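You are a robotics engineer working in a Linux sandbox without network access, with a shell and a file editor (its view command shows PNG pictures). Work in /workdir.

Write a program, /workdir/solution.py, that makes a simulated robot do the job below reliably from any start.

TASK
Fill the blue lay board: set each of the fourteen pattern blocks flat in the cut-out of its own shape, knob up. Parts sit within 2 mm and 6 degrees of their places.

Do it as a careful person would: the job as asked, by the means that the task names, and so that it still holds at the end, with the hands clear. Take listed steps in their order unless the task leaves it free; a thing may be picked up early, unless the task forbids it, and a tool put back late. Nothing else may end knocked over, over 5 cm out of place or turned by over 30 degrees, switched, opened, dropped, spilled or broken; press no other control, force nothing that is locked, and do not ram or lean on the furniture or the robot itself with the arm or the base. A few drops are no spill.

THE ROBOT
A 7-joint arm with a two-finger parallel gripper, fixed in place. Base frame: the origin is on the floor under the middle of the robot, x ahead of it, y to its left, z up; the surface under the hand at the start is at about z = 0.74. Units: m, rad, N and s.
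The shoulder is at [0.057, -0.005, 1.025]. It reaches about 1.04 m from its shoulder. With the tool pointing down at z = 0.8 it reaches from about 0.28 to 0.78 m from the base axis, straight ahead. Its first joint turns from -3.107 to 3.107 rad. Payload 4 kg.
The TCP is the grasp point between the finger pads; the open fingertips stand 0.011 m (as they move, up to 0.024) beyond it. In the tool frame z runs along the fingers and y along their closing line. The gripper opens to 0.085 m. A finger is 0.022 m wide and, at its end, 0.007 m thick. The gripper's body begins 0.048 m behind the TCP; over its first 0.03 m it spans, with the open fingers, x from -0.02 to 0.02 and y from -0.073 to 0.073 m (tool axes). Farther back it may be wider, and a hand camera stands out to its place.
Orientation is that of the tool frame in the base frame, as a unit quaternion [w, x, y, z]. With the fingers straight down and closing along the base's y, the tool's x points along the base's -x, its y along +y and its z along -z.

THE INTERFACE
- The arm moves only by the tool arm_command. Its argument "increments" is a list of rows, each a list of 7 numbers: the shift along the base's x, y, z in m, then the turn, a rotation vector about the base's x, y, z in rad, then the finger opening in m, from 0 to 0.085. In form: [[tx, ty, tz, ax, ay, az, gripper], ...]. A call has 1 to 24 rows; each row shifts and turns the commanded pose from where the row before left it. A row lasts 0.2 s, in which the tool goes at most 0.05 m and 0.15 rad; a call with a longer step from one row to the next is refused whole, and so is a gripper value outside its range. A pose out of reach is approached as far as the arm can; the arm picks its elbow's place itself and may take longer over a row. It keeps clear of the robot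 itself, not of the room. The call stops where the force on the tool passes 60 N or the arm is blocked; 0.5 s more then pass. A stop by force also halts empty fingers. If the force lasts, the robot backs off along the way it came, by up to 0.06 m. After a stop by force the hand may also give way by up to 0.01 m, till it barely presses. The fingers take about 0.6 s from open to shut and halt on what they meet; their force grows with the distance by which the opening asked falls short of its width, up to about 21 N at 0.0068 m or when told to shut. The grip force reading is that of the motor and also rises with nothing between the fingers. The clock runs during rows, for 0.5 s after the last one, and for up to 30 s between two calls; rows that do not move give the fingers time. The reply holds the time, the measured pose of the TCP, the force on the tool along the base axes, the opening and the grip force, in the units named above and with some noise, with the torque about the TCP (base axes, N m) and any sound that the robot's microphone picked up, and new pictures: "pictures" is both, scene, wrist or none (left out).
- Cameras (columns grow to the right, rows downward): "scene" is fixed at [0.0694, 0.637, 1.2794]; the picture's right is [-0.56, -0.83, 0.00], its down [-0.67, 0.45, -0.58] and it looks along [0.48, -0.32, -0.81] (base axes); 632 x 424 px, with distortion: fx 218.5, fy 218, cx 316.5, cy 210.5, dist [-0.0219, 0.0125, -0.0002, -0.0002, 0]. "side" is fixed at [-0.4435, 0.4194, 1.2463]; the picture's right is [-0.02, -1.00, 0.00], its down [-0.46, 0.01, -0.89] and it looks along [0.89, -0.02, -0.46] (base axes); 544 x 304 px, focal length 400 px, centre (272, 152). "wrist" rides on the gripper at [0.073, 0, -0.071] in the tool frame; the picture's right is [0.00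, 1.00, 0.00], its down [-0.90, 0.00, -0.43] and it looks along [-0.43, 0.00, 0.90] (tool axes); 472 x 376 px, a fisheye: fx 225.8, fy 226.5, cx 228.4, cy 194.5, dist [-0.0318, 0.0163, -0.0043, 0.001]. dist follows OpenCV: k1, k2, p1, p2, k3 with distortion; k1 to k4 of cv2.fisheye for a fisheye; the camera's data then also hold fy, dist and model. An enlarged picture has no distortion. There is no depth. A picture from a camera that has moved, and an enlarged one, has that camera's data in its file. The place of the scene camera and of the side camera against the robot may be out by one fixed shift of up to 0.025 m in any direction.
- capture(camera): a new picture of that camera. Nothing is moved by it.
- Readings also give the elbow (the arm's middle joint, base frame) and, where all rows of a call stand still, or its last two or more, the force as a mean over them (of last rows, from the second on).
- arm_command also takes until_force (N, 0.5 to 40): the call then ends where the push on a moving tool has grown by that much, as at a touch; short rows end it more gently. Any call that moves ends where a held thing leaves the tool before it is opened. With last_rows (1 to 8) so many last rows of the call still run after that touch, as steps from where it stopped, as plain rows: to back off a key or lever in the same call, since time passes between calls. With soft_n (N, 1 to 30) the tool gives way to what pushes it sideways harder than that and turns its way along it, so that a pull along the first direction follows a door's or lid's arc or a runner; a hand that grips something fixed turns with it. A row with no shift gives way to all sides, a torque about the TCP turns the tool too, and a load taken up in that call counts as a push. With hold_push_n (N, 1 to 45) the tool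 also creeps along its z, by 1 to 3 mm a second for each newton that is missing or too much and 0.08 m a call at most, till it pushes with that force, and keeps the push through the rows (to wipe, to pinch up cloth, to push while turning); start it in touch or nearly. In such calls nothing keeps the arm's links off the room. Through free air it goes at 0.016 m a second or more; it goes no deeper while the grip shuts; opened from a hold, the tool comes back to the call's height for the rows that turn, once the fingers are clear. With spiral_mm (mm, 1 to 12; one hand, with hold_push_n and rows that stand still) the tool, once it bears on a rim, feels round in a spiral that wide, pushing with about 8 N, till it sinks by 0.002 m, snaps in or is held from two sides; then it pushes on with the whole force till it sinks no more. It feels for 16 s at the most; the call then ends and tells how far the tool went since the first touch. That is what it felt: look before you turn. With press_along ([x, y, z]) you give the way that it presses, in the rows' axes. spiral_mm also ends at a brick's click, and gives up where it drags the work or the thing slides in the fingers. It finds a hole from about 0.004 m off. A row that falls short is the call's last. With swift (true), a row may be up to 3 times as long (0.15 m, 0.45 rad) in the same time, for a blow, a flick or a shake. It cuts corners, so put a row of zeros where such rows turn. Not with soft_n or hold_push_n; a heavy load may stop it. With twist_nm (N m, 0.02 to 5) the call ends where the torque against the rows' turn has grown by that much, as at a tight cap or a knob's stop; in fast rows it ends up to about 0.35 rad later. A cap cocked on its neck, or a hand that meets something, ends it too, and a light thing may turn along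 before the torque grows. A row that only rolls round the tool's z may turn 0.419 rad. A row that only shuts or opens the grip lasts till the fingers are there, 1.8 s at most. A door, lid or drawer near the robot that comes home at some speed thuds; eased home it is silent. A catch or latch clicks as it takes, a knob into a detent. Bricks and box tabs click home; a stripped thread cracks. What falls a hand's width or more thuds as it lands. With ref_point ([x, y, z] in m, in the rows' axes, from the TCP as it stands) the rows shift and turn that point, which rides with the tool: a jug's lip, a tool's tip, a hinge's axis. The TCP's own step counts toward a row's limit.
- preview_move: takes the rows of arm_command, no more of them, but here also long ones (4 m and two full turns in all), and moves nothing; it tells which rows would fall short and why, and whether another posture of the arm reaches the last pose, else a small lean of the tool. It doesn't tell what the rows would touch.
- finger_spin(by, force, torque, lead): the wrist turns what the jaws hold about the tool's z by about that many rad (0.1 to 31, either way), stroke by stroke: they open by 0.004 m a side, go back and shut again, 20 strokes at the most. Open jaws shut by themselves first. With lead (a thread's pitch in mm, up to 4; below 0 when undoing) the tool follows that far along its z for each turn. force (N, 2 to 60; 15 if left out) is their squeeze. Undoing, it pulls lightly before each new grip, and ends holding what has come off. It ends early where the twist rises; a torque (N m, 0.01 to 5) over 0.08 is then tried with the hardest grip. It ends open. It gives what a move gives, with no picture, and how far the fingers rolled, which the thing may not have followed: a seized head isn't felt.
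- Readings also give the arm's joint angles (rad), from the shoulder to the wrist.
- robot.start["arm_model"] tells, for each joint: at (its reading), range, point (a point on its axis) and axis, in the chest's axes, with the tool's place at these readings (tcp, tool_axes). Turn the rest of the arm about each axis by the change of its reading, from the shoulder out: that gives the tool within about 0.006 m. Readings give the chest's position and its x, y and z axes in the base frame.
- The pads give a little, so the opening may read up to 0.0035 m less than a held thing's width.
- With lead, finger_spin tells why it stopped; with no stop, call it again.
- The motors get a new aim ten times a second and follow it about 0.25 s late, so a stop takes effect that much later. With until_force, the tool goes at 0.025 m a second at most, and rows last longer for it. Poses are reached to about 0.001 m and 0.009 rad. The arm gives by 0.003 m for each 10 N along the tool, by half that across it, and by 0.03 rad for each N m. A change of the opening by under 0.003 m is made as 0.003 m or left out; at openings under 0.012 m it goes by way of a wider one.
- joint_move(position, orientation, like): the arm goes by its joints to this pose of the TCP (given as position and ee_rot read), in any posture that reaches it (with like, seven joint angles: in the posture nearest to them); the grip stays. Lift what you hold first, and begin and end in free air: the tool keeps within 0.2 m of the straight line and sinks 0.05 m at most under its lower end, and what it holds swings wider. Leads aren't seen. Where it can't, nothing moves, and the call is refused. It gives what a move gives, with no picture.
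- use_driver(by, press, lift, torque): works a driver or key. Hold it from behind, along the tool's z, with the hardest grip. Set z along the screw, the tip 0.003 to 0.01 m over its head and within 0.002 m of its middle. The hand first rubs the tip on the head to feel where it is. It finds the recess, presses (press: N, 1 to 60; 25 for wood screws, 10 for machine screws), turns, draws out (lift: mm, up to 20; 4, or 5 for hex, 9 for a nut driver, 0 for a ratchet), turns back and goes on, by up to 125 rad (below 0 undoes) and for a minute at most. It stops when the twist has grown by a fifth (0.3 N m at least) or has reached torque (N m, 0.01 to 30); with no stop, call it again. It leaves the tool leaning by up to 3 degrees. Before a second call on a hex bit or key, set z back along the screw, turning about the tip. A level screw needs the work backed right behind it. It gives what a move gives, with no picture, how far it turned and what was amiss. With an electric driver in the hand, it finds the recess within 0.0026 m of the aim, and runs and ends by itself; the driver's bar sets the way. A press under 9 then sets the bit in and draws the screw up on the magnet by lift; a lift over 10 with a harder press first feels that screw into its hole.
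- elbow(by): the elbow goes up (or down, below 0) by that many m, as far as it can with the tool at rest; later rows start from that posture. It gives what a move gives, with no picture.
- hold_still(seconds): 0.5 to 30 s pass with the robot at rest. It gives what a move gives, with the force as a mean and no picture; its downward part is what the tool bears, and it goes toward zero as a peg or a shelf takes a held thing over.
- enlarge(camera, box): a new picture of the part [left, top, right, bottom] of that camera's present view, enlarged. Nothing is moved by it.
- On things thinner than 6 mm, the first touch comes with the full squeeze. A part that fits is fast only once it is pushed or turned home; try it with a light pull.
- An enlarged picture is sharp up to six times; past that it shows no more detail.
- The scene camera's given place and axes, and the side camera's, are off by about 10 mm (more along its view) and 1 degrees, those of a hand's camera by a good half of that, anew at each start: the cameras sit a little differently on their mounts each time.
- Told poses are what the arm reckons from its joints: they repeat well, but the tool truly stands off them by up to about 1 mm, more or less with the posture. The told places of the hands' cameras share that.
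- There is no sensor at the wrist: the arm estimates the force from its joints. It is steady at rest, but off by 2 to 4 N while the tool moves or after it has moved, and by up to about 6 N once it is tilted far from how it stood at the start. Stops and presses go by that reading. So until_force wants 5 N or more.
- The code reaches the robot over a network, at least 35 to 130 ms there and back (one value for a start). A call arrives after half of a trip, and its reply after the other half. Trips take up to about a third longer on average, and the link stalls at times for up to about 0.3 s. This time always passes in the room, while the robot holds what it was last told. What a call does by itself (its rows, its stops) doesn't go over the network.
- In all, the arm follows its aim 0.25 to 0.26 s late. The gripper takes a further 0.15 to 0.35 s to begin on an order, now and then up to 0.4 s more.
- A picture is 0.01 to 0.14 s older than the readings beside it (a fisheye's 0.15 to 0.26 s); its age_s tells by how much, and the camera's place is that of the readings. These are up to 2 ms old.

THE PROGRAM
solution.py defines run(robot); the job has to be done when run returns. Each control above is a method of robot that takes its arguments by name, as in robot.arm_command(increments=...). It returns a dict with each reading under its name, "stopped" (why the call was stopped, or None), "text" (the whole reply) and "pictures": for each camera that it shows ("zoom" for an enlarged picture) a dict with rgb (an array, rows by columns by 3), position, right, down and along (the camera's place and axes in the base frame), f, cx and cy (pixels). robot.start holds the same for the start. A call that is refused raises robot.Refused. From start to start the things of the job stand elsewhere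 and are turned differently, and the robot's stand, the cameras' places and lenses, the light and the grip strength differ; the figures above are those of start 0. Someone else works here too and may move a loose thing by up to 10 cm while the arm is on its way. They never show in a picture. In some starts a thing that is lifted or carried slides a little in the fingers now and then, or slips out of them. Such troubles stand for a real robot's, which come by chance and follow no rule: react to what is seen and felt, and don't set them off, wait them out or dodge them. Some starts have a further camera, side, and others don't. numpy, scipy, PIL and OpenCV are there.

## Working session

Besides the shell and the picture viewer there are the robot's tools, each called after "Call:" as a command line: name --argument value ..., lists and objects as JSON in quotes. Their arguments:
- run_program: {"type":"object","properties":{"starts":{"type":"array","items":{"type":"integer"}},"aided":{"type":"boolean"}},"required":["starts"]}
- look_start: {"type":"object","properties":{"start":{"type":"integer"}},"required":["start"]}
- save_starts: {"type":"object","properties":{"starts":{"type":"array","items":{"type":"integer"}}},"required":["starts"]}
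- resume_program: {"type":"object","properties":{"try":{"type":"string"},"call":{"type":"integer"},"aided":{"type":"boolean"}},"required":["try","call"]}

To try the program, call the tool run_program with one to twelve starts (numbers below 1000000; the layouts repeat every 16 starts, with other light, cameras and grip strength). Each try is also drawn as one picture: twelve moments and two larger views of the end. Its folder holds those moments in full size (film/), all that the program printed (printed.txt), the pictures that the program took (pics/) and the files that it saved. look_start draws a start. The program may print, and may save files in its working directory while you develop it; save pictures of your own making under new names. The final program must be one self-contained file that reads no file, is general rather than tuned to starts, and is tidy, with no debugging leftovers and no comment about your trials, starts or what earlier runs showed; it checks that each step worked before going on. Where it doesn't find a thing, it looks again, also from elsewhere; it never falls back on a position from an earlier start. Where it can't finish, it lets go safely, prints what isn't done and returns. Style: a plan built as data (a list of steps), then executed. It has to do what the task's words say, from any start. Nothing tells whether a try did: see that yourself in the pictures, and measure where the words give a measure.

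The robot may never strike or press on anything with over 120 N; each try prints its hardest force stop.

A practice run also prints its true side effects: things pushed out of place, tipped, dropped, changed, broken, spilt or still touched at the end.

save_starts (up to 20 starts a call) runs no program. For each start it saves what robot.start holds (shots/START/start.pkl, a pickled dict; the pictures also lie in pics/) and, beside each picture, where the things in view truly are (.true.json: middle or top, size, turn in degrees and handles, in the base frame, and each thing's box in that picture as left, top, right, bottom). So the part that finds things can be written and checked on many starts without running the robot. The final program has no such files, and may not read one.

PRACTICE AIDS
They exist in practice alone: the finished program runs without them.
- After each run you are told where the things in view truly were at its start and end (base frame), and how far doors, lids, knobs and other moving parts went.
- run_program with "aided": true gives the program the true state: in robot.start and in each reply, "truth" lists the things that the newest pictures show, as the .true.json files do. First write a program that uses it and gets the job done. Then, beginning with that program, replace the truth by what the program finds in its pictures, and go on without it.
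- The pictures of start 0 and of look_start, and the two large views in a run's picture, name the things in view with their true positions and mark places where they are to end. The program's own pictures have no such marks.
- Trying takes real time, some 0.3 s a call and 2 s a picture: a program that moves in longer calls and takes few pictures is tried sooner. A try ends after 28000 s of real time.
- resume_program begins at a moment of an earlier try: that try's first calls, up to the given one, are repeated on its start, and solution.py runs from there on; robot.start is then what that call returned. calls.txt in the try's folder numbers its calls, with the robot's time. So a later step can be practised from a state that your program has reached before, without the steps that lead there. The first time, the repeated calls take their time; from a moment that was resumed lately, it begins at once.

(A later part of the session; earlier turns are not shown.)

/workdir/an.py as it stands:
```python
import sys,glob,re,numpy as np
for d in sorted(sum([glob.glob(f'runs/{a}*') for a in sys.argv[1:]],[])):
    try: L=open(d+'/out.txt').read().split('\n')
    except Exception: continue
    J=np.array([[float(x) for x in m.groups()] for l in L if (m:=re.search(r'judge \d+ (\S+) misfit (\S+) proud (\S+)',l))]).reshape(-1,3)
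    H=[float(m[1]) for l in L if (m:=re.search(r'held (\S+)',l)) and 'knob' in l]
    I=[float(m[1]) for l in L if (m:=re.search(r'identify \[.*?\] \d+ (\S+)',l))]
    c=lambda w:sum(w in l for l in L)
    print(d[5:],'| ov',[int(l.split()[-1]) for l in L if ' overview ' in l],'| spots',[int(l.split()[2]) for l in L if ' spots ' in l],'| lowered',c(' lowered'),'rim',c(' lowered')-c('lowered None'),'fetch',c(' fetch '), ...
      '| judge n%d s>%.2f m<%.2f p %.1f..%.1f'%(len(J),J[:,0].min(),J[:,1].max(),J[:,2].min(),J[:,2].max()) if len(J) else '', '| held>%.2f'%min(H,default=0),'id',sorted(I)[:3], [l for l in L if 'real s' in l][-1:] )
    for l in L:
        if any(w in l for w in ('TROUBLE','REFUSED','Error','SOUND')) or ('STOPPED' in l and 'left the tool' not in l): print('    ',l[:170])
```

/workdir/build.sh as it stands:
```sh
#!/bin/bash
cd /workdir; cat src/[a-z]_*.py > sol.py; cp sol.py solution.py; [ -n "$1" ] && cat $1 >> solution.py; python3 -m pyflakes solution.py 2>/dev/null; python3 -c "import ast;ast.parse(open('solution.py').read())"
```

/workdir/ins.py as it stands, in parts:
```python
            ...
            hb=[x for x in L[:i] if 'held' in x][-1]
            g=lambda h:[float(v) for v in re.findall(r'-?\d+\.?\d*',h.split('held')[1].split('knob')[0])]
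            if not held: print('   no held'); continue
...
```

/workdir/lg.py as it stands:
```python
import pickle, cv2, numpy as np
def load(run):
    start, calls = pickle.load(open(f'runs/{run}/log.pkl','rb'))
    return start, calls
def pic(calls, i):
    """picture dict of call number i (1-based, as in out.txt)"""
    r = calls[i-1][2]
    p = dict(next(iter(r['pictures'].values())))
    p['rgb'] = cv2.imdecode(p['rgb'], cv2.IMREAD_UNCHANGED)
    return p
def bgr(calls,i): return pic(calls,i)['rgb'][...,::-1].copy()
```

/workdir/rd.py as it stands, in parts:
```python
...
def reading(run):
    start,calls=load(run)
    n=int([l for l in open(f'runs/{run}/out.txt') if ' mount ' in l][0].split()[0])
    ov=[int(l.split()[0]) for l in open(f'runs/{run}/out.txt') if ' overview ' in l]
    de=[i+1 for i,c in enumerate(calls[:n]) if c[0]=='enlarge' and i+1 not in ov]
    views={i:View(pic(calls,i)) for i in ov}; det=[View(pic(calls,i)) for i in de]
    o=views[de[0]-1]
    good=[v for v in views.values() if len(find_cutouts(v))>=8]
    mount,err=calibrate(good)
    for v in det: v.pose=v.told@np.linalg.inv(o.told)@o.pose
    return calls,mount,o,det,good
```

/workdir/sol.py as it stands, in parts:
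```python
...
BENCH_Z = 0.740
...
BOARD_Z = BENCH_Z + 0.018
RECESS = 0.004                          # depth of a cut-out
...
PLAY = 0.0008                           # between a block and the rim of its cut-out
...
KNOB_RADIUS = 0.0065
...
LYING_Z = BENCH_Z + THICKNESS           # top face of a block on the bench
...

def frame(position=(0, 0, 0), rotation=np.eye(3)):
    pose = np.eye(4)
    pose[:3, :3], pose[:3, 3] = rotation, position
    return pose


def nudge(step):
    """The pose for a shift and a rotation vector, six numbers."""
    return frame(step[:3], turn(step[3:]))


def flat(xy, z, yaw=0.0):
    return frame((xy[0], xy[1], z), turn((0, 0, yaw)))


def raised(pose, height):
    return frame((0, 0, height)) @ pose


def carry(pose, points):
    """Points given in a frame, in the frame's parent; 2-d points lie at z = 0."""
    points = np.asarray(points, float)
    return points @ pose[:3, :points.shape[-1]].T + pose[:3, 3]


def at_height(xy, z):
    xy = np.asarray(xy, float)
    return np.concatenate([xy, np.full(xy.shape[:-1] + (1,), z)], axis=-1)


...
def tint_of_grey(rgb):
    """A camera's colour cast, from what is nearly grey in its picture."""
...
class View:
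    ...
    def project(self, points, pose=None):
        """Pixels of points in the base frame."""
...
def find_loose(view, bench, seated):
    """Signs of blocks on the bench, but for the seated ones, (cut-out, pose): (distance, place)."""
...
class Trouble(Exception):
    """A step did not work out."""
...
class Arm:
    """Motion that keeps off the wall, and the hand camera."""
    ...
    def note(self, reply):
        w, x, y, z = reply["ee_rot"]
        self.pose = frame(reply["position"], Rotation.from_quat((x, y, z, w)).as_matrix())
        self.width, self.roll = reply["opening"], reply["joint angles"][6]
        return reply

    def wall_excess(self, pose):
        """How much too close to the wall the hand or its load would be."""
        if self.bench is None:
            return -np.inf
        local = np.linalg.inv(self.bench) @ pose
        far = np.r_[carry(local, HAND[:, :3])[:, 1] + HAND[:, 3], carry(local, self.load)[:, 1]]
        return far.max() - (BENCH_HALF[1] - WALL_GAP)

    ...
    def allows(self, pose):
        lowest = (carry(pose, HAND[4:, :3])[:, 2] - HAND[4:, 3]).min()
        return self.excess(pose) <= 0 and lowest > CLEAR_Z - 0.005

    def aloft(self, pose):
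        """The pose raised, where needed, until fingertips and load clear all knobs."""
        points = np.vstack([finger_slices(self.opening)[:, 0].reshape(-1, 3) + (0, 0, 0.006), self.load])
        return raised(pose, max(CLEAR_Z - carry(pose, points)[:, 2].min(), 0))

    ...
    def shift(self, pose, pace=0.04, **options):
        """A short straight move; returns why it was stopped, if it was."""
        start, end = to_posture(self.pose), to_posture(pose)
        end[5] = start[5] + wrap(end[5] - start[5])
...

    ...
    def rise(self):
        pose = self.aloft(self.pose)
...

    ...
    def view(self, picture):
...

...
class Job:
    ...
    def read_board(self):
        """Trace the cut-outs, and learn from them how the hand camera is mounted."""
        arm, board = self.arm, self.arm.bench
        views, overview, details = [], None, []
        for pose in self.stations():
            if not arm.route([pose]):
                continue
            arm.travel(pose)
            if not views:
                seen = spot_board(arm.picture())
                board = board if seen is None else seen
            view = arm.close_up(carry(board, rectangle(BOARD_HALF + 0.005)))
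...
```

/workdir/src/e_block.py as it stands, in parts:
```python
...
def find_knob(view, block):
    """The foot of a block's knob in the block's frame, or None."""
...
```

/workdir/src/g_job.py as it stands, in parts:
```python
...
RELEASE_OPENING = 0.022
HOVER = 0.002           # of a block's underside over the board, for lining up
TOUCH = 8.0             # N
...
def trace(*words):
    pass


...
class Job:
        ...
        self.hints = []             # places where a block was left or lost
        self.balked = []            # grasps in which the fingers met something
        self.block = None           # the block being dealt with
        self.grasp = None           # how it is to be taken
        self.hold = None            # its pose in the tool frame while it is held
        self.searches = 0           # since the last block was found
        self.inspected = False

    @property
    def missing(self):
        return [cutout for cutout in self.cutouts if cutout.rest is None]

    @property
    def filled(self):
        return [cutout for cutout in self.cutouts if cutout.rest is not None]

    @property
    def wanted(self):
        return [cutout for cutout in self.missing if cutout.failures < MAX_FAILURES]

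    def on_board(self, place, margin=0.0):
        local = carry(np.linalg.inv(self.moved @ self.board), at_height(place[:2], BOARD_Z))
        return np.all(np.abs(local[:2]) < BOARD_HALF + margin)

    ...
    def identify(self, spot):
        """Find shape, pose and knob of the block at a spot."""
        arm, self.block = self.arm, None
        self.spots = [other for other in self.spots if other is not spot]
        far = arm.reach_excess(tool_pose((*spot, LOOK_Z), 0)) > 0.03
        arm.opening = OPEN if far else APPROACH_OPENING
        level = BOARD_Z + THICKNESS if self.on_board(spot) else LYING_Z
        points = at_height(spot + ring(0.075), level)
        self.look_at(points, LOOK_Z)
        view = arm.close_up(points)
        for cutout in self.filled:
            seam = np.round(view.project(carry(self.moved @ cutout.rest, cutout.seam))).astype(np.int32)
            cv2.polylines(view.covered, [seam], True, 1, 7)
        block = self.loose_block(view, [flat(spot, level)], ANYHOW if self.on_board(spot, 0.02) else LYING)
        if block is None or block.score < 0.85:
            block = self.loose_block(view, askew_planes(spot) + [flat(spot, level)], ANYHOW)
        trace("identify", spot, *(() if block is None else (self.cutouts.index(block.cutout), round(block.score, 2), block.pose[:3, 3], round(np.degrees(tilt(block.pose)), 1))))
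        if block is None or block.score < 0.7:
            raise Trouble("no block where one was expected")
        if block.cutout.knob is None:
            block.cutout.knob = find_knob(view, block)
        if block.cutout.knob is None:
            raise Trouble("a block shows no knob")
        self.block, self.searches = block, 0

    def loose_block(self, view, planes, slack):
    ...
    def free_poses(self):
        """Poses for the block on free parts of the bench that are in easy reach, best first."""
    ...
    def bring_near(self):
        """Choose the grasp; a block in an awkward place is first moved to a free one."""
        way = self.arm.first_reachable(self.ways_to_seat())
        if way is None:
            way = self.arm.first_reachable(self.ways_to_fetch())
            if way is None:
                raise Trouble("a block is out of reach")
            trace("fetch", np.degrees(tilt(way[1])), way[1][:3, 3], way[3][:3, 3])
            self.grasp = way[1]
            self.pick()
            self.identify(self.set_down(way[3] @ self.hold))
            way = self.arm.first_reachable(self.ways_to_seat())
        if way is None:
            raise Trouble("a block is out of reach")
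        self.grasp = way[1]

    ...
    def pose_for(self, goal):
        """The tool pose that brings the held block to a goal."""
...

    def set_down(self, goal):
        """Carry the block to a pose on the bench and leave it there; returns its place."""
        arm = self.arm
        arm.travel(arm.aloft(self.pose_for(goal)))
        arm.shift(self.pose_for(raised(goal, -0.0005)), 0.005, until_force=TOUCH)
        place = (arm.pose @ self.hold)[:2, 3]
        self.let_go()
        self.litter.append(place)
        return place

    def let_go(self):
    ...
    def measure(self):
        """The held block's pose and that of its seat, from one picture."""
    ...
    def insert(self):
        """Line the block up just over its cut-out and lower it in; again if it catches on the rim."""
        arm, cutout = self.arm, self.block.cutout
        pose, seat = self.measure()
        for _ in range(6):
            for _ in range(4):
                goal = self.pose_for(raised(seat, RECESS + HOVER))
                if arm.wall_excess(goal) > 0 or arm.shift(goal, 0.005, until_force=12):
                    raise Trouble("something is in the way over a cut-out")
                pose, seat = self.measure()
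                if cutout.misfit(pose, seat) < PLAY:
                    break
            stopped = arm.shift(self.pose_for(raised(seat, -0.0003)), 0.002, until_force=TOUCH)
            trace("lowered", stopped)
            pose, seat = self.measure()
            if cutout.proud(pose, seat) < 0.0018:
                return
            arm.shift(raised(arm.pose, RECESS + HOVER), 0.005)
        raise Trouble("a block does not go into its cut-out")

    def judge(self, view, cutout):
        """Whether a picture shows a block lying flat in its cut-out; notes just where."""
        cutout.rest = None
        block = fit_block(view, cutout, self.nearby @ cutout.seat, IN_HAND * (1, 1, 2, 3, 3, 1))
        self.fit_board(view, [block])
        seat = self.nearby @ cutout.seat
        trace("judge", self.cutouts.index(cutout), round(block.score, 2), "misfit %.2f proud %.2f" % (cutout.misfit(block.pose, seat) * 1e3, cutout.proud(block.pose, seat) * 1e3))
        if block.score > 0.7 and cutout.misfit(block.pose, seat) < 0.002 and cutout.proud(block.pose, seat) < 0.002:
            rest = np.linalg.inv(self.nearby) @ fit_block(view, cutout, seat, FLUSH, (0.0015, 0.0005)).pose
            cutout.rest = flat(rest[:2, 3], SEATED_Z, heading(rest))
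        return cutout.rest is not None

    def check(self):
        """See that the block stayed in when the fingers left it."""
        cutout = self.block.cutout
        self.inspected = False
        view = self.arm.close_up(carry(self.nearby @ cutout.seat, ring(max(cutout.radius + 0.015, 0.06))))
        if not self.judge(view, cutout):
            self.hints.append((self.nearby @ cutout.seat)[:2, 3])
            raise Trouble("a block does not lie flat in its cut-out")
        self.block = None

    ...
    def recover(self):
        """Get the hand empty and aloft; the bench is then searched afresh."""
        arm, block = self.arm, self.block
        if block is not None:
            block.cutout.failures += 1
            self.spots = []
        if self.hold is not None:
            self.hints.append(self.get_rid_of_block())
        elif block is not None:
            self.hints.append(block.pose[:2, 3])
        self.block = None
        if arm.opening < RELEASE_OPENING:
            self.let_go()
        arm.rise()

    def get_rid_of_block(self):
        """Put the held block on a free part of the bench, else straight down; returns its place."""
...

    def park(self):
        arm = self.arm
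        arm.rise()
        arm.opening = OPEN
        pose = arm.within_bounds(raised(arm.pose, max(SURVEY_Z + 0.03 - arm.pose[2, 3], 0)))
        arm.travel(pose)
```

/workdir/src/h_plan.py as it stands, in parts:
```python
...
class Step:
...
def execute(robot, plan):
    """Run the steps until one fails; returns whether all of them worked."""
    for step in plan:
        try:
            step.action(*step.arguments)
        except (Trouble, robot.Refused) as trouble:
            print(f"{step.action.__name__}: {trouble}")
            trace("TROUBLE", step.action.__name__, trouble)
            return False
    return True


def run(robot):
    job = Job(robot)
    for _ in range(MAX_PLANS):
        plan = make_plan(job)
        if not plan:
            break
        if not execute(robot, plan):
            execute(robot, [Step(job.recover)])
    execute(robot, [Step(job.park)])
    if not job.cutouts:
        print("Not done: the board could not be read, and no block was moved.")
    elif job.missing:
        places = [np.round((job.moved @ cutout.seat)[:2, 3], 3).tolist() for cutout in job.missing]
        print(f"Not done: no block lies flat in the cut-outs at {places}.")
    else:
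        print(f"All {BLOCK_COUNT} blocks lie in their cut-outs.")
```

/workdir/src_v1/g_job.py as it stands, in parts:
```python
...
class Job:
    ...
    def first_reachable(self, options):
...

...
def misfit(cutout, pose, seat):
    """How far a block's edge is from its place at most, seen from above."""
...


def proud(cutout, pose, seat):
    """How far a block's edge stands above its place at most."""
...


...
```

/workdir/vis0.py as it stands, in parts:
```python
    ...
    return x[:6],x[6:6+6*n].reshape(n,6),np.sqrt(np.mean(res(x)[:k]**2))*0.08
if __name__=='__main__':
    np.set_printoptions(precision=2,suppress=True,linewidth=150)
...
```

View /tmp/a.png

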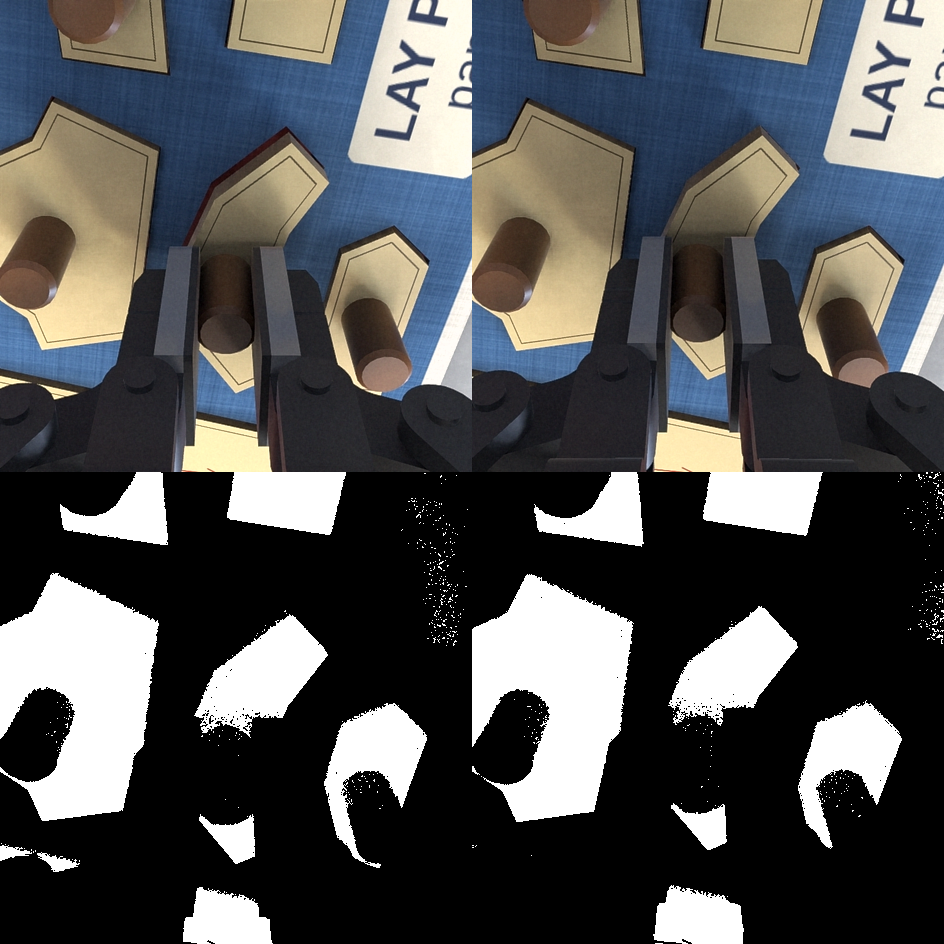

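```bash
cd /workdir && python3 - <<'E'
import re
p='src/g_job.py'; s=open(p).read()
old=s[s.index("        pose, seat = self.measure()\n        for _ in range(6):"):s.index("    def judge(")]
new='''        pose, seat = self.measure()
        for tolerance in np.linspace(0.0012, 0.0022, 6):
            for _ in range(4):
                goal = self.pose_for(raised(seat, RECESS + HOVER))
                if arm.wall_excess(goal) > 0 or arm.shift(goal, 0.005, until_force=12):
                    raise Trouble("something is in the way over a cut-out")
                pose, seat = self.measure()
                if cutout.misfit(pose, seat) < PLAY:
                    break
            stopped = arm.shift(self.pose_for(raised(seat, -0.001)), 0.002, until_force=TOUCH)
            trace("lowered", stopped)
            pose, seat = self.measure()
            if cutout.proud(pose, seat) < tolerance:
                return
            trace("on rim")
            arm.shift(raised(arm.pose, RECESS + HOVER), 0.005)
        raise Trouble("a block does not go into its cut-out")

'''
s=s.replace(old,new)
s=s.replace('''        if block.cutout.knob is None:
            block.cutout.knob = find_knob(view, block)
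        if block.cutout.knob is None:
            raise Trouble("a block shows no knob")
        self.block, self.searches = block, 0
''','''        knob = find_knob(view, block)
        if knob is None:
            raise Trouble("a block shows no knob")
        self.block, block.cutout.knob, self.searches = block, knob, 0
''')
old=s[s.index("        if self.hold is not None:\n            self.hints.append(self.get_rid_of_block())"):s.index("    def park(")]
new='''        if self.holding:
            self.put_aside()
        if self.holding:    # there is no way to a free place
            drop = carry(arm.pose, arm.load)[:, 2].min() - BENCH_Z
            arm.shift(raised(arm.pose, -drop), 0.005, until_force=TOUCH)
        if block is not None:
            self.hints.append((block.pose if self.hold is None else arm.pose @ self.hold)[:2, 3])
        self.block = None
        if arm.opening < RELEASE_OPENING:
            self.let_go()
        arm.rise()

    def put_aside(self):
        """Put the held block on a free part of the bench, if there is a way to one."""
        arm = self.arm
        try:
            arm.rise()
            goals = [self.pose_for(rest) for rest in self.free_poses()]
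            way = arm.first_reachable([arm.aloft(goal), goal] for goal in goals if arm.allows(goal))
            if way is not None:
                self.set_down(way[1] @ self.hold)
        except Trouble as trouble:
            print(f"put_aside: {trouble}")

'''
s=s.replace(old,new)
s=s.replace('''    def on_board(self, place''','''    @property
    def holding(self):
        return self.hold is not None and self.arm.width > KNOB_RADIUS

    def on_board(self, place''')
s=s.replace('''        arm.shift(self.pose_for(raised(goal, -0.0005)), 0.005, until_force=TOUCH)
        place = (arm.pose @ self.hold)[:2, 3]
        self.let_go()
        self.litter.append(place)
        return place
''','''        arm.shift(self.pose_for(raised(goal, -0.001)), 0.005, until_force=TOUCH)
        self.block.pose = arm.pose @ self.hold
        self.let_go()
        self.litter.append(self.block.pose[:2, 3])
''')
s=s.replace('''"""Carry the block to a pose on the bench and leave it there; returns its place."""''','''"""Carry the block to a pose on the bench and leave it there."""''')
s=s.replace('''            self.identify(self.set_down(way[3] @ self.hold))
''','''            self.set_down(way[3] @ self.hold)
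            self.identify(self.block.pose[:2, 3])
''')
s=s.replace('''        if not self.judge(view, cutout):
            self.hints.append((self.nearby @ cutout.seat)[:2, 3])
            raise Trouble''','''        if not self.judge(view, cutout):
            self.block.pose = self.nearby @ cutout.seat
            raise Trouble''')
open(p,'w').write(s)
p='src/h_plan.py'; s=open(p).read()
s=s.replace("except (Trouble, robot.Refused) as trouble:","except (Trouble, robot.Refused, ValueError, IndexError, cv2.error) as trouble:")
s=s.replace('''trace("TROUBLE", step.action.__name__, trouble)''','''trace("TROUBLE", step.action.__name__, repr(trouble))''')
open(p,'w').write(s)
E
sed -i "s/'rim',c(' lowered')-c('lowered None')/'rim',c('on rim')/" an.py
sed -n '/when a step fails/,$p' src/g_job.py; ./build.sh dbg.py
```

```text
    # ----- when a step fails

    def recover(self):
        """Get the hand empty and aloft; the bench is then searched afresh."""
        arm, block = self.arm, self.block
        if block is not None:
            block.cutout.failures += 1
            self.spots = []
        if self.holding:
            self.put_aside()
        if self.holding:    # there is no way to a free place
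            drop = carry(arm.pose, arm.load)[:, 2].min() - BENCH_Z
            arm.shift(raised(arm.pose, -drop), 0.005, until_force=TOUCH)
        if block is not None:
            self.hints.append((block.pose if self.hold is None else arm.pose @ self.hold)[:2, 3])
        self.block = None
        if arm.opening < RELEASE_OPENING:
            self.let_go()
        arm.rise()

    def put_aside(self):
        """Put the held block on a free part of the bench, if there is a way to one."""
        arm = self.arm
        try:
            arm.rise()
            goals = [self.pose_for(rest) for rest in self.free_poses()]
            way = arm.first_reachable([arm.aloft(goal), goal] for goal in goals if arm.allows(goal))
            if way is not None:
                self.set_down(way[1] @ self.hold)
        except Trouble as trouble:
            print(f"put_aside: {trouble}")

    def park(self):
        arm = self.arm
        arm.rise()
        arm.opening = OPEN
        pose = arm.within_bounds(raised(arm.pose, max(SURVEY_Z + 0.03 - arm.pose[2, 3], 0)))
        arm.travel(pose)
```

```bash
cd /workdir && python3 - <<'E'
p='src/g_job.py'; s=open(p).read()
old=s[s.index("    def recover(self):"):s.index("    def park(")]
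new='''    def put_aside(self):
        """Put a block that is still held on a free part of the bench."""
        arm = self.arm
        if self.holding:
            arm.rise()
            goals = [self.pose_for(rest) for rest in self.free_poses()]
            way = arm.first_reachable([arm.aloft(goal), goal] for goal in goals if arm.allows(goal))
            if way is None:
                raise Trouble("there is no way to a free place")
            self.set_down(way[1] @ self.hold)

    def put_down(self):
        """Lower a block that is still held onto whatever is under it."""
        arm = self.arm
        if self.holding:
            height = carry(arm.pose, arm.load)[:, 2].min() - BENCH_Z
            arm.shift(raised(arm.pose, -height), 0.005, until_force=TOUCH)

    def start_over(self):
        """Get the hand empty and aloft; the bench is then searched afresh."""
        arm, block, self.block = self.arm, self.block, None
        if block is not None:
            block.cutout.failures += 1
            self.hints.append((block.pose if self.hold is None else arm.pose @ self.hold)[:2, 3])
            self.spots = []
        if arm.opening < RELEASE_OPENING:
            self.let_go()
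        arm.rise()

'''
s=s.replace(old,new)
open(p,'w').write(s)
p='src/h_plan.py'; s=open(p).read()
s=s.replace('''            execute(robot, [Step(job.recover)])
''','''            for remedy in (job.put_aside, job.put_down, job.start_over):
                execute(robot, [Step(remedy)])
''')
open(p,'w').write(s)
E
./build.sh dbg.py
```

```text
(no output)
```

Call:
run_program --starts '[5,8,10,12,13,14,15]' --aided true

```text
start 5: the program ran to its end; ended at 700 s after 549 calls; force stops 0; side effects: none; picture: runs/009_start5/film.png
truly, at the start (base frame, m): skirt block middle [0.708, -0.262, 0.753], turned 131.0 degrees; skirt block middle [0.468, 0.229, 0.753], turned -96.0 degrees; bodice block middle [0.421, -0.473, 0.753], turned 110.0 degrees; bodice block middle [0.694, 0.318, 0.753], turned -8.0 degrees; bodice block middle [0.45, 0.355, 0.753], turned 147.0 degrees; bodice block middle [0.434, -0.252, 0.753], turned -145.0 degrees; sleeve block middle [0.421, 0.521, 0.753], turned -157.0 degrees; sleeve block middle [0.61, -0.463, 0.753], turned 8.0 degrees; yoke block middle [0.569, 0.463, 0.753], turned -92.0 degrees; collar block middle [0.401, -0.095, 0.753], turned 113.0 degrees; facing block middle [0.563, 0.351, 0.753], turned 5.0 degrees; pocket block middle [0.56, -0.226, 0.753], turned 22.0 degrees; cuff block middle [0.511, -0.365, 0.753], turned -165.0 degrees; cuff block middle [0.723, 0.454, 0.753], turned 2.0 degrees; lay board middle [0.575, 0.002, 0.749], turned -90.0 degrees
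truly, at the end (base frame, m): skirt block middle [0.534, 0.121, 0.767], turned -90.0 degrees; skirt block middle [0.533, 0.056, 0.767], turned 90.0 degrees; bodice block middle [0.641, 0.131, 0.767], turned -90.0 degrees; bodice block middle [0.641, 0.071, 0.767], turned -90.0 degrees; bodice block middle [0.642, 0.011, 0.767], turned -90.0 degrees; bodice block middle [0.642, -0.046, 0.767], turned -90.0 degrees; sleeve block middle [0.567, -0.019, 0.767], turned -90.0 degrees; sleeve block middle [0.62, -0.117, 0.767], turned -90.0 degrees; yoke block middle [0.667, -0.117, 0.767], turned -89.0 degrees; collar block middle [0.519, -0.019, 0.767], turned -90.0 degrees; facing block middle [0.565, -0.085, 0.767], turned -90.0 degrees; pocket block middle [0.565, -0.134, 0.767], turned -90.0 degrees; cuff block middle [0.519, -0.098, 0.767], turned -90.0 degrees; cuff block middle [0.483, -0.008, 0.767], turned -90.0 degrees; lay board middle [0.575, 0.002, 0.749], turned -90.0 degrees
identify: no block where one was expected
bring_over: a block slipped out of the fingers
identify: no block where one was expected
identify: no block where one was expected
identify: no block where one was expected
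bring_over: a block slipped out of the fingers
All 14 blocks lie in their cut-outs.

start 8: the program ran to its end; ended at 680 s after 525 calls; force stops 0; side effects: none; picture: runs/009_start8/film.png
truly, at the start (base frame, m): skirt block middle [0.618, -0.081, 0.753], turned 80.0 degrees; skirt block middle [0.224, 0.27, 0.753], turned 45.0 degrees; bodice block middle [0.837, 0.115, 0.753], turned -121.0 degrees; bodice block middle [0.323, 0.578, 0.753], turned -110.0 degrees; bodice block middle [0.161, 0.772, 0.753], turned -138.0 degrees; bodice block middle [0.461, 0.009, 0.753], turned 43.0 degrees; sleeve block middle [0.147, 0.579, 0.753], turned -126.0 degrees; sleeve block middle [0.594, 0.386, 0.753], turned -136.0 degrees; yoke block middle [0.139, 0.428, 0.753], turned 65.0 degrees; collar block middle [0.686, 0.278, 0.753], turned -57.0 degrees; facing block middle [0.258, 0.714, 0.753], turned 131.0 degrees; pocket block middle [0.524, 0.119, 0.753], turned 71.0 degrees; cuff block middle [0.674, 0.043, 0.753], turned 147.0 degrees; cuff block middle [0.244, 0.508, 0.753], turned -23.0 degrees
truly, at the end (base frame, m): skirt block middle [0.292, 0.393, 0.767], turned -45.0 degrees; skirt block middle [0.338, 0.346, 0.767], turned 135.0 degrees; bodice block middle [0.362, 0.474, 0.767], turned -45.0 degrees; bodice block middle [0.404, 0.432, 0.767], turned -45.0 degrees; bodice block middle [0.446, 0.391, 0.767], turned -45.0 degrees; bodice block middle [0.487, 0.35, 0.767], turned -45.0 degrees; sleeve block middle [0.521, 0.286, 0.767], turned -45.0 degrees; sleeve block middle [0.413, 0.316, 0.767], turned -45.0 degrees; yoke block middle [0.555, 0.318, 0.767], turned -45.0 degrees; collar block middle [0.38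, 0.282, 0.767], turned -45.0 degrees; facing block middle [0.459, 0.268, 0.767], turned -45.0 degrees; pocket block middle [0.495, 0.234, 0.767], turned -45.0 degrees; cuff block middle [0.347, 0.266, 0.767], turned -45.0 degrees; cuff block middle [0.437, 0.227, 0.767], turned -45.0 degrees; lay board middle [0.405, 0.337, 0.749], turned -45.0 degrees
identify: no block where one was expected
identify: no block where one was expected
identify: no block where one was expected
identify: no block where one was expected
identify: no block where one was expected
All 14 blocks lie in their cut-outs.

start 10: the program ran to its end; ended at 610 s after 512 calls; force stops 0; side effects: none; picture: runs/009_start10/film.png
truly, at the start (base frame, m): skirt block middle [0.575, -0.182, 0.753], turned -73.0 degrees; skirt block middle [0.388, 0.316, 0.753], turned 88.0 degrees; bodice block middle [0.427, -0.284, 0.753], turned -116.0 degrees; bodice block middle [0.325, 0.413, 0.753], turned 167.0 degrees; bodice block middle [0.652, 0.13, 0.753], turned -21.0 degrees; bodice block middle [0.336, -0.423, 0.753], turned -106.0 degrees; sleeve block middle [0.345, 0.515, 0.753], turned 38.0 degrees; sleeve block middle [0.636, -0.311, 0.753], turned 164.0 degrees; yoke block middle [0.305, 0.184, 0.753], turned -70.0 degrees; collar block middle [0.531, -0.298, 0.753], turned -71.0 degrees; facing block middle [0.556, 0.552, 0.753], turned -64.0 degrees; pocket block middle [0.495, -0.423, 0.753], turned -73.0 degrees; cuff block middle [0.462, -0.187, 0.753], turned 49.0 degrees; cuff block middle [0.569, 0.29, 0.753], turned 41.0 degrees; lay board middle [0.475, 0.052, 0.749], turned -90.0 degrees
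truly, at the end (base frame, m): skirt block middle [0.435, 0.171, 0.767], turned -90.0 degrees; skirt block middle [0.433, 0.106, 0.767], turned 90.0 degrees; bodice block middle [0.541, 0.18, 0.767], turned -90.0 degrees; bodice block middle [0.541, 0.12, 0.767], turned -90.0 degrees; bodice block middle [0.542, 0.061, 0.767], turned -90.0 degrees; bodice block middle [0.541, 0.003, 0.767], turned -90.0 degrees; sleeve block middle [0.467, 0.031, 0.767], turned -90.0 degrees; sleeve block middle [0.52, -0.067, 0.767], turned -90.0 degrees; yoke block middle [0.567, -0.067, 0.767], turned -90.0 degrees; collar block middle [0.418, 0.03, 0.767], turned -90.0 degrees; facing block middle [0.465, -0.035, 0.767], turned -90.0 degrees; pocket block middle [0.466, -0.084, 0.767], turned -90.0 degrees; cuff block middle [0.42, -0.048, 0.767], turned -90.0 degrees; cuff block middle [0.383, 0.042, 0.767], turned -90.0 degrees; lay board middle [0.475, 0.052, 0.749], turned -90.0 degrees
identify: no block where one was expected
pick: a block was moved
identify: no block where one was expected
identify: no block where one was expected
identify: no block where one was expected
All 14 blocks lie in their cut-outs.

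start 12: the program ran to its end; ended at 694 s after 534 calls; force stops 0; side effects: none; picture: runs/009_start12/film.png
truly, at the start (base frame, m): skirt block middle [0.805, 0.049, 0.753], turned -128.0 degrees; skirt block middle [0.219, 0.528, 0.753], turned -95.0 degrees; bodice block middle [0.579, -0.017, 0.753], turned -154.0 degrees; bodice block middle [0.273, 0.666, 0.753], turned -30.0 degrees; bodice block middle [0.091, 0.635, 0.753], turned -2.0 degrees; bodice block middle [0.556, 0.118, 0.753], turned 54.0 degrees; sleeve block middle [0.345, 0.601, 0.753], turned 122.0 degrees; sleeve block middle [0.631, 0.243, 0.753], turned 30.0 degrees; yoke block middle [0.227, 0.276, 0.753], turned 110.0 degrees; collar block middle [0.443, 0.066, 0.753], turned -103.0 degrees; facing block middle [0.144, 0.725, 0.753], turned 88.0 degrees; pocket block middle [0.673, 0.1, 0.753], turned -168.0 degrees; cuff block middle [0.643, -0.145, 0.753], turned -44.0 degrees; cuff block middle [0.036, 0.486, 0.753], turned 74.0 degrees; lay board middle [0.405, 0.337, 0.749], turned -45.0 degrees
truly, at the end (base frame, m): skirt block middle [0.292, 0.392, 0.767], turned -45.0 degrees; skirt block middle [0.337, 0.346, 0.767], turned 135.0 degrees; bodice block middle [0.361, 0.474, 0.767], turned -45.0 degrees; bodice block middle [0.404, 0.432, 0.767], turned -45.0 degrees; bodice block middle [0.446, 0.391, 0.767], turned -45.0 degrees; bodice block middle [0.487, 0.35, 0.767], turned -45.0 degrees; sleeve block middle [0.414, 0.317, 0.767], turned -45.0 degrees; sleeve block middle [0.521, 0.286, 0.767], turned -45.0 degrees; yoke block middle [0.555, 0.318, 0.767], turned -45.0 degrees; collar block middle [0.381, 0.283, 0.767], turned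 -45.0 degrees; facing block middle [0.459, 0.268, 0.767], turned -45.0 degrees; pocket block middle [0.495, 0.234, 0.767], turned -45.0 degrees; cuff block middle [0.437, 0.227, 0.767], turned -45.0 degrees; cuff block middle [0.347, 0.266, 0.767], turned -44.0 degrees; lay board middle [0.405, 0.337, 0.749], turned -45.0 degrees
identify: no block where one was expected
identify: no block where one was expected
pick: a block was moved
identify: no block where one was expected
identify: no block where one was expected
identify: no block where one was expected
identify: no block where one was expected
identify: no block where one was expected
identify: no block where one was expected
All 14 blocks lie in their cut-outs.

start 13: the program ran to its end; ended at 522 s after 470 calls; force stops 0; side effects: none; picture: runs/009_start13/film.png
truly, at the start (base frame, m): skirt block middle [0.568, 0.265, 0.753], turned -20.0 degrees; skirt block middle [0.06, 0.541, 0.753], turned 1.0 degrees; bodice block middle [0.705, 0.211, 0.753], turned -77.0 degrees; bodice block middle [0.236, 0.683, 0.753], turned 176.0 degrees; bodice block middle [-0.076, 0.617, 0.753], turned -127.0 degrees; bodice block middle [0.621, 0.003, 0.753], turned 139.0 degrees; sleeve block middle [0.152, 0.313, 0.753], turned 96.0 degrees; sleeve block middle [0.551, 0.44, 0.753], turned 54.0 degrees; yoke block middle [0.189, 0.592, 0.753], turned -34.0 degrees; collar block middle [0.248, 0.238, 0.753], turned 157.0 degrees; facing block middle [0.081, 0.669, 0.753], turned 62.0 degrees; pocket block middle [0.534, 0.114, 0.753], turned -81.0 degrees; cuff block middle [0.456, 0.15, 0.753], turned -127.0 degrees; cuff block middle [0.003, 0.738, 0.753], turned 49.0 degrees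; lay board middle [0.334, 0.408, 0.749], turned -45.0 degrees
truly, at the end (base frame, m): skirt block middle [0.222, 0.464, 0.767], turned -45.0 degrees; skirt block middle [0.267, 0.417, 0.767], turned 135.0 degrees; bodice block middle [0.291, 0.545, 0.767], turned -45.0 degrees; bodice block middle [0.334, 0.503, 0.767], turned -45.0 degrees; bodice block middle [0.375, 0.461, 0.767], turned -45.0 degrees; bodice block middle [0.417, 0.42, 0.767], turned -45.0 degrees; sleeve block middle [0.451, 0.356, 0.767], turned -45.0 degrees; sleeve block middle [0.343, 0.387, 0.767], turned -45.0 degrees; yoke block middle [0.484, 0.39, 0.767], turned -45.0 degrees; collar block middle [0.309, 0.353, 0.767], turned -45.0 degrees; facing block middle [0.389, 0.339, 0.767], turned -45.0 degrees; pocket block middle [0.424, 0.305, 0.767], turned -45.0 degrees; cuff block middle [0.366, 0.298, 0.767], turned -45.0 degrees; cuff block middle [0.277, 0.337, 0.767], turned -45.0 degrees; lay board middle [0.335, 0.408, 0.749], turned -45.0 degrees
identify: no block where one was expected
identify: no block where one was expected
All 14 blocks lie in their cut-outs.

start 14: the program ran to its end; ended at 786 s after 538 calls; force stops 0; side effects: none; picture: runs/009_start14/film.png
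truly, at the start (base frame, m): skirt block middle [0.766, 0.134, 0.753], turned -140.0 degrees; skirt block middle [0.171, 0.414, 0.753], turned -158.0 degrees; bodice block middle [0.852, -0.001, 0.753], turned -120.0 degrees; bodice block middle [0.331, 0.594, 0.753], turned -15.0 degrees; bodice block middle [0.52, 0.56, 0.753], turned 5.0 degrees; bodice block middle [0.722, 0.269, 0.753], turned 159.0 degrees; sleeve block middle [0.209, 0.605, 0.753], turned -148.0 degrees; sleeve block middle [0.655, 0.101, 0.753], turned -10.0 degrees; yoke block middle [0.266, 0.478, 0.753], turned 159.0 degrees; collar block middle [0.711, -0.03, 0.753], turned 82.0 degrees; facing block middle [0.161, 0.672, 0.753], turned 2.0 degrees; pocket block middle [0.593, 0.039, 0.753], turned -25.0 degrees; cuff block middle [0.47, 0.089, 0.753], turned -105.0 degrees; cuff block middle [0.447, 0.609, 0.753], turned -126.0 degrees
truly, at the end (base frame, m): skirt block middle [0.363, 0.393, 0.767], turned -45.0 degrees; skirt block middle [0.409, 0.346, 0.767], turned 135.0 degrees; bodice block middle [0.432, 0.474, 0.767], turned -45.0 degrees; bodice block middle [0.475, 0.432, 0.767], turned -45.0 degrees; bodice block middle [0.516, 0.391, 0.767], turned -45.0 degrees; bodice block middle [0.558, 0.349, 0.767], turned -45.0 degrees; sleeve block middle [0.485, 0.316, 0.767], turned -45.0 degrees; sleeve block middle [0.592, 0.285, 0.767], turned -45.0 degrees; yoke block middle [0.625, 0.318, 0.767], turned -45.0 degrees; collar block middle [0.451, 0.283, 0.767], turned -45.0 degrees; facing block middle [0.53, 0.268, 0.767], turned -45.0 degrees; pocket block middle [0.565, 0.233, 0.767], turned -45.0 degrees; cuff block middle [0.418, 0.265, 0.767], turned -45.0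 degrees; cuff block middle [0.507, 0.227, 0.767], turned -45.0 degrees; lay board middle [0.476, 0.337, 0.749], turned -45.0 degrees
identify: no block where one was expected
identify: no block where one was expected
identify: no block where one was expected
pick: a block was moved
identify: no block where one was expected
identify: no block where one was expected
identify: no block where one was expected
identify: no block where one was expected
identify: no block where one was expected
All 14 blocks lie in their cut-outs.

start 15: the program ran to its end; ended at 669 s after 530 calls; force stops 0; side effects: none; picture: runs/009_start15/film.png
truly, at the start (base frame, m): skirt block middle [0.691, 0.216, 0.753], turned -39.0 degrees; skirt block middle [0.073, 0.464, 0.753], turned -103.0 degrees; bodice block middle [0.689, -0.021, 0.753], turned 53.0 degrees; bodice block middle [0.267, 0.675, 0.753], turned 134.0 degrees; bodice block middle [0.548, 0.432, 0.753], turned 40.0 degrees; bodice block middle [0.495, 0.002, 0.753], turned -170.0 degrees; sleeve block middle [0.219, 0.449, 0.753], turned -158.0 degrees; sleeve block middle [0.807, -0.001, 0.753], turned -152.0 degrees; yoke block middle [0.293, 0.606, 0.753], turned 61.0 degrees; collar block middle [0.578, 0.062, 0.753], turned 125.0 degrees; facing block middle [0.091, 0.619, 0.753], turned 80.0 degrees; pocket block middle [0.743, 0.103, 0.753], turned -162.0 degrees; cuff block middle [0.687, -0.165, 0.753], turned -103.0 degrees; cuff block middle [0.449, 0.524, 0.753], turned -16.0 degrees; lay board middle [0.441, 0.302, 0.749], turned -45.0 degrees
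truly, at the end (base frame, m): skirt block middle [0.328, 0.358, 0.767], turned -45.0 degrees; skirt block middle [0.373, 0.311, 0.767], turned 135.0 degrees; bodice block middle [0.397, 0.439, 0.767], turned -45.0 degrees; bodice block middle [0.44, 0.397, 0.767], turned -45.0 degrees; bodice block middle [0.481, 0.356, 0.767], turned -45.0 degrees; bodice block middle [0.522, 0.314, 0.767], turned -45.0 degrees; sleeve block middle [0.449, 0.281, 0.767], turned -45.0 degrees; sleeve block middle [0.557, 0.25, 0.767], turned -45.0 degrees; yoke block middle [0.59, 0.283, 0.767], turned -45.0 degrees; collar block middle [0.415, 0.247, 0.767], turned -45.0 degrees; facing block middle [0.495, 0.233, 0.767], turned -44.0 degrees; pocket block middle [0.53, 0.199, 0.767], turned -45.0 degrees; cuff block middle [0.471, 0.191, 0.767], turned -45.0 degrees; cuff block middle [0.382, 0.23, 0.767], turned -45.0 degrees; lay board middle [0.441, 0.302, 0.749], turned -45.0 degrees
identify: no block where one was expected
pick: a block was moved
identify: no block where one was expected
identify: no block where one was expected
identify: no block where one was expected
All 14 blocks lie in their cut-outs.
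```

```bash
cd /workdir && python3 an.py 009 | cut -c1-260; grep -h "identify \[" runs/009*/out.txt | awk '$6<0.9' | cut -c1-150
```

```text
009_start10 | ov [14, 14, 14, 14, 14] | spots [15, 14] | lowered 14 rim 0 fetch 3 weak 0 hid 0 | judge n28 s>0.95 m<0.99 p -1.0..0.4 | held>0.91 id [0.0, 0.0, 0.33] ['512 real s 903 cpu 147']
      59 TROUBLE identify Trouble('no block where one was expected')
     136 TROUBLE pick Trouble('a block was moved')
     164 TROUBLE identify Trouble('no block where one was expected')
     168 TROUBLE identify Trouble('no block where one was expected')
     357 TROUBLE identify Trouble('no block where one was expected')
009_start12 | ov [14, 14, 14, 14, 14] | spots [16, 20] | lowered 14 rim 0 fetch 3 weak 0 hid 0 | judge n28 s>0.99 m<0.88 p -0.4..0.7 | held>0.97 id [0.0, 0.0, 0.0] ['534 real s 1059 cpu 222']
      59 TROUBLE identify Trouble('no block where one was expected')
      63 TROUBLE identify Trouble('no block where one was expected')
      71 TROUBLE pick Trouble('a block was moved')
      99 TROUBLE identify Trouble('no block where one was expected')
     103 TROUBLE identify Trouble('no block where one was expected')
     406 TROUBLE identify Trouble('no block where one was expected')
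     410 TROUBLE identify Trouble('no block where one was expected')
     414 TROUBLE identify Trouble('no block where one was expected')
     418 TROUBLE identify Trouble('no block where one was expected')
009_start13 | ov [14, 14, 14, 14, 14] | spots [16] | lowered 14 rim 0 fetch 3 weak 0 hid 0 | judge n28 s>0.94 m<0.88 p -1.1..0.6 | held>0.96 id [0.17, 0.24, 0.87] ['470 real s 618 cpu 42']
     354 TROUBLE identify Trouble('no block where one was expected')
     358 TROUBLE identify Trouble('no block where one was expected')
009_start14 | ov [14, 14, 14, 14, 14] | spots [17, 16] | lowered 14 rim 0 fetch 4 weak 0 hid 0 | judge n28 s>0.99 m<0.81 p -0.8..0.4 | held>0.98 id [0.0, 0.0, 0.0] ['538 real s 1169 cpu 299']
      60 TROUBLE identify Trouble('no block where one was expected')
      64 TROUBLE identify Trouble('no block where one was expected')
      68 TROUBLE identify Trouble('no block where one was expected')
     142 TROUBLE pick Trouble('a block was moved')
     170 TROUBLE identify Trouble('no block where one was expected')
     174 TROUBLE identify Trouble('no block where one was expected')
     178 TROUBLE identify Trouble('no block where one was expected')
     182 TROUBLE identify Trouble('no block where one was expected')
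     323 TROUBLE identify Trouble('no block where one was expected')
009_start15 | ov [14, 14, 14, 14, 14] | spots [17, 17] | lowered 15 rim 1 fetch 4 weak 0 hid 0 | judge n28 s>0.96 m<0.84 p -1.2..0.3 | held>0.96 id [0.0, 0.0, 0.0] ['530 real s 959 cpu 139']
      59 TROUBLE identify Trouble('no block where one was expected')
      67 TROUBLE pick Trouble('a block was moved')
      95 TROUBLE identify Trouble('no block where one was expected')
     330 TROUBLE identify Trouble('no block where one was expected')
     334 TROUBLE identify Trouble('no block where one was expected')
009_start5 | ov [14, 14, 14, 14, 14] | spots [16, 17, 2] | lowered 14 rim 0 fetch 3 weak 0 hid 0 | judge n28 s>0.95 m<0.88 p -1.4..0.7 | held>0.96 id [0.0, 0.0, 0.52] ['549 real s 1023 cpu 158']
      59 TROUBLE identify Trouble('no block where one was expected')
      73 TROUBLE bring_over Trouble('a block slipped out of the fingers')
     124 TROUBLE identify Trouble('no block where one was expected')
     128 TROUBLE identify Trouble('no block where one was expected')
     401 TROUBLE identify Trouble('no block where one was expected')
     472 TROUBLE bring_over Trouble('a block slipped out of the fingers')
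009_start8 | ov [14, 14, 14, 14, 14] | spots [19] | lowered 16 rim 2 fetch 5 weak 0 hid 0 | judge n28 s>0.92 m<0.97 p -1.1..0.7 | held>0.92 id [0.01, 0.02, 0.17] ['525 real s 1044 cpu 189']
      59 TROUBLE identify Trouble('no block where one was expected')
      63 TROUBLE identify Trouble('no block where one was expected')
      67 TROUBLE identify Trouble('no block where one was expected')
     277 TROUBLE identify Trouble('no block where one was expected')
     281 TROUBLE identify Trouble('no block where one was expected')
 59 identify [0.5216, -0.1152] 4 0.39 [0.5383, -0.1651, 0.7932] 49.5
164 identify [0.4535, 0.2191] 0 0.33 [0.4272, 0.2557, 0.7992] 37.0
168 identify [0.4204, -0.1161] 6 0.0 [0.4623, -0.0897, 0.772] 33.5
216 identify [0.5266, -0.2946] 3 0.86 [0.5299, -0.2977, 0.7458] 0.0
357 identify [0.5705, -0.1829] 6 0.0 [0.5579, -0.2265, 0.8106] 36.1
 59 identify [0.2511, 0.4216] 2 0.35 [0.2364, 0.462, 0.818] 36.0
 63 identify [0.4086, 0.4091] 1 0.0 [0.3682, 0.4091, 0.8195] 36.1
 99 identify [0.2604, 0.431] 7 0.27 [0.2578, 0.4783, 0.8078] 39.9
103 identify [0.405, 0.405] 1 0.0 [0.392, 0.4465, 0.8143] 36.1
406 identify [0.5836, 0.1699] 7 0.0 [0.5467, 0.1476, 0.8153] 36.1
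410 identify [0.6562, -0.2298] 7 0.0 [0.6162, -0.2173, 0.8171] 36.1
414 identify [0.561, 0.1188] 7 0.0 [0.5216, 0.1088, 0.8187] 36.1
418 identify [0.8013, 0.0505] 7 0.0 [0.7595, 0.0539, 0.8172] 36.1
104 identify [0.079, 0.6725] 7 0.87 [0.0819, 0.6678, 0.7457] 0.0
354 identify [0.4775, -0.0534] 2 0.24 [0.4325, -0.0727, 0.7937] 22.6
358 identify [0.3772, 0.0461] 2 0.17 [0.3416, 0.0126, 0.7928] 31.9
 60 identify [0.3347, 0.4339] 6 0.34 [0.3007, 0.461, 0.7786] 35.9
 64 identify [0.5777, 0.1985] 4 0.0 [0.5608, 0.2394, 0.8128] 36.1
 68 identify [0.6288, 0.2507] 4 0.12 [0.678, 0.2472, 0.7831] 39.5
170 identify [0.334, 0.4327] 4 0.0 [0.2883, 0.4327, 0.8104] 24.1
174 identify [0.5787, 0.2011] 3 0.01 [0.5909, 0.2496, 0.7984] 37.5
178 identify [0.6262, 0.2482] 5 0.04 [0.5926, 0.2694, 0.742] 39.4
182 identify [0.661, 0.2852] 13 0.53 [0.7089, 0.2751, 0.7877] 20.5
323 identify [0.2675, 0.4809] 3 0.0 [0.3025, 0.4466, 0.7973] 12.0
 59 identify [0.3454, 0.4431] 6 0.0 [0.3036, 0.4397, 0.8172] 36.1
 95 identify [0.2981, 0.3957] 9 0.29 [0.2622, 0.431, 0.8069] 34.6
330 identify [0.1202, 0.4526] 5 0.0 [0.1072, 0.4111, 0.8143] 36.1
334 identify [0.5794, 0.0615] 5 0.0 [0.5338, 0.0615, 0.8104] 24.1
 59 identify [0.544, -0.1648] 4 0.52 [0.5579, -0.2116, 0.7714] 22.3
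124 identify [0.538, -0.1658] 4 0.62 [0.5584, -0.2144, 0.7777] 28.8
128 identify [0.6649, -0.1204] 0 0.0 [0.664, -0.1077, 0.7743] 21.2
176 identify [0.5646, 0.3474] 5 0.88 [0.5632, 0.3489, 0.7452] 0.0
401 identify [0.5202, 0.2381] 0 0.0 [0.5055, 0.1959, 0.8117] 36.1
444 identify [0.716, 0.4521] 0 0.87 [0.7225, 0.4526, 0.7468] 0.0
 59 identify [0.2711, 0.4364] 6 0.29 [0.2652, 0.4867, 0.767] 47.3
 63 identify [0.5047, 0.1998] 13 0.23 [0.5283, 0.1552, 0.7867] 35.2
 67 identify [0.5997, 0.2954] 2 0.17 [0.5984, 0.344, 0.8008] 40.3
277 identify [0.1974, 0.3175] 5 0.02 [0.226, 0.3568, 0.7838] 40.8
281 identify [0.2776, 0.2507] 6 0.01 [0.2883, 0.2984, 0.7915] 34.9
285 identify [0.2577, 0.7108] 6 0.87 [0.2601, 0.7129, 0.7455] 0.0
```

```bash
cd /workdir && cat > sv.py <<'E'
"""replay the surveys of a run: draws sightings"""
import sys,re
from lg import *
import sol
from sol import *
def replay(run, draw=True):
    s,c=load(run)
    L=open(f'runs/{run}/out.txt').read().split('\n')
    ml=[l for l in L if ' mount ' in l][0]
    nums=[float(v) for v in re.findall(r'-?\d+\.?\d*(?:e-?\d+)?',ml.split('mount')[1])]
    mount=nudge(np.array(nums[:6])*1e-3)
    bl=[float(v) for v in re.findall(r'-?\d+\.?\d*',[l for l in L if ' bench ' in l][0].split('bench')[1])]
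    bench=flat(bl[:2],BOARD_Z,bl[2])
    ov=[int(l.split()[0]) for l in L if ' overview ' in l]
    class R: start=s
    arm=Arm(R); arm.mount=mount; arm.tint=np.median([tint_of_grey(pic(c,i)['rgb']) for i in ov],axis=0); arm.bench=bench
    end=int([l for l in L if ' spots ' in l][0].split()[0])
    views=[]
    for i in range(ov[-1]+1,end+1):
        n,k,r=c[i-1]
        if 'position' in r: arm.note(r)
        if n=='enlarge': views.append(arm.view(pic(c,i)))
    truth={}
    for n,k,r in c[:end]:
        for t in (r.get('truth') or []) if not isinstance(r,str) else []:
            if 'block' in t['name']: truth[(t['name'],round(t['yaw']))]=t['centre'][:2]
    return views,bench,np.array(list(truth.values()))
if __name__=='__main__':
    views,bench,truth=replay(sys.argv[1]); ims=[]
    for v in views:
        im=np.clip(v.rgb,0,255).astype(np.uint8)[...,::-1].copy()
        for d,p in find_loose(v,bench,[]):
            px=v.project(at_height(p,LYING_Z)).astype(int)
            bad=np.linalg.norm(truth-p,axis=1).min()>0.025
            cv2.circle(im,tuple(px.tolist()),9,(0,0,255) if bad else (0,255,0),2 if d<0.32 else 1)
        ims.append(im)
    h=max(i.shape[0] for i in ims); w=max(i.shape[1] for i in ims)
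    ims=[np.pad(i,((0,h-i.shape[0]),(0,w-i.shape[1]),(0,0))) for i in ims]+[np.zeros((h,w,3),np.uint8)]
    cv2.imwrite('/tmp/a.png',np.vstack([np.hstack(ims[:3]),np.hstack(ims[3:6])]))
E
python3 sv.py 009_start8
```

```text
(no output)
```

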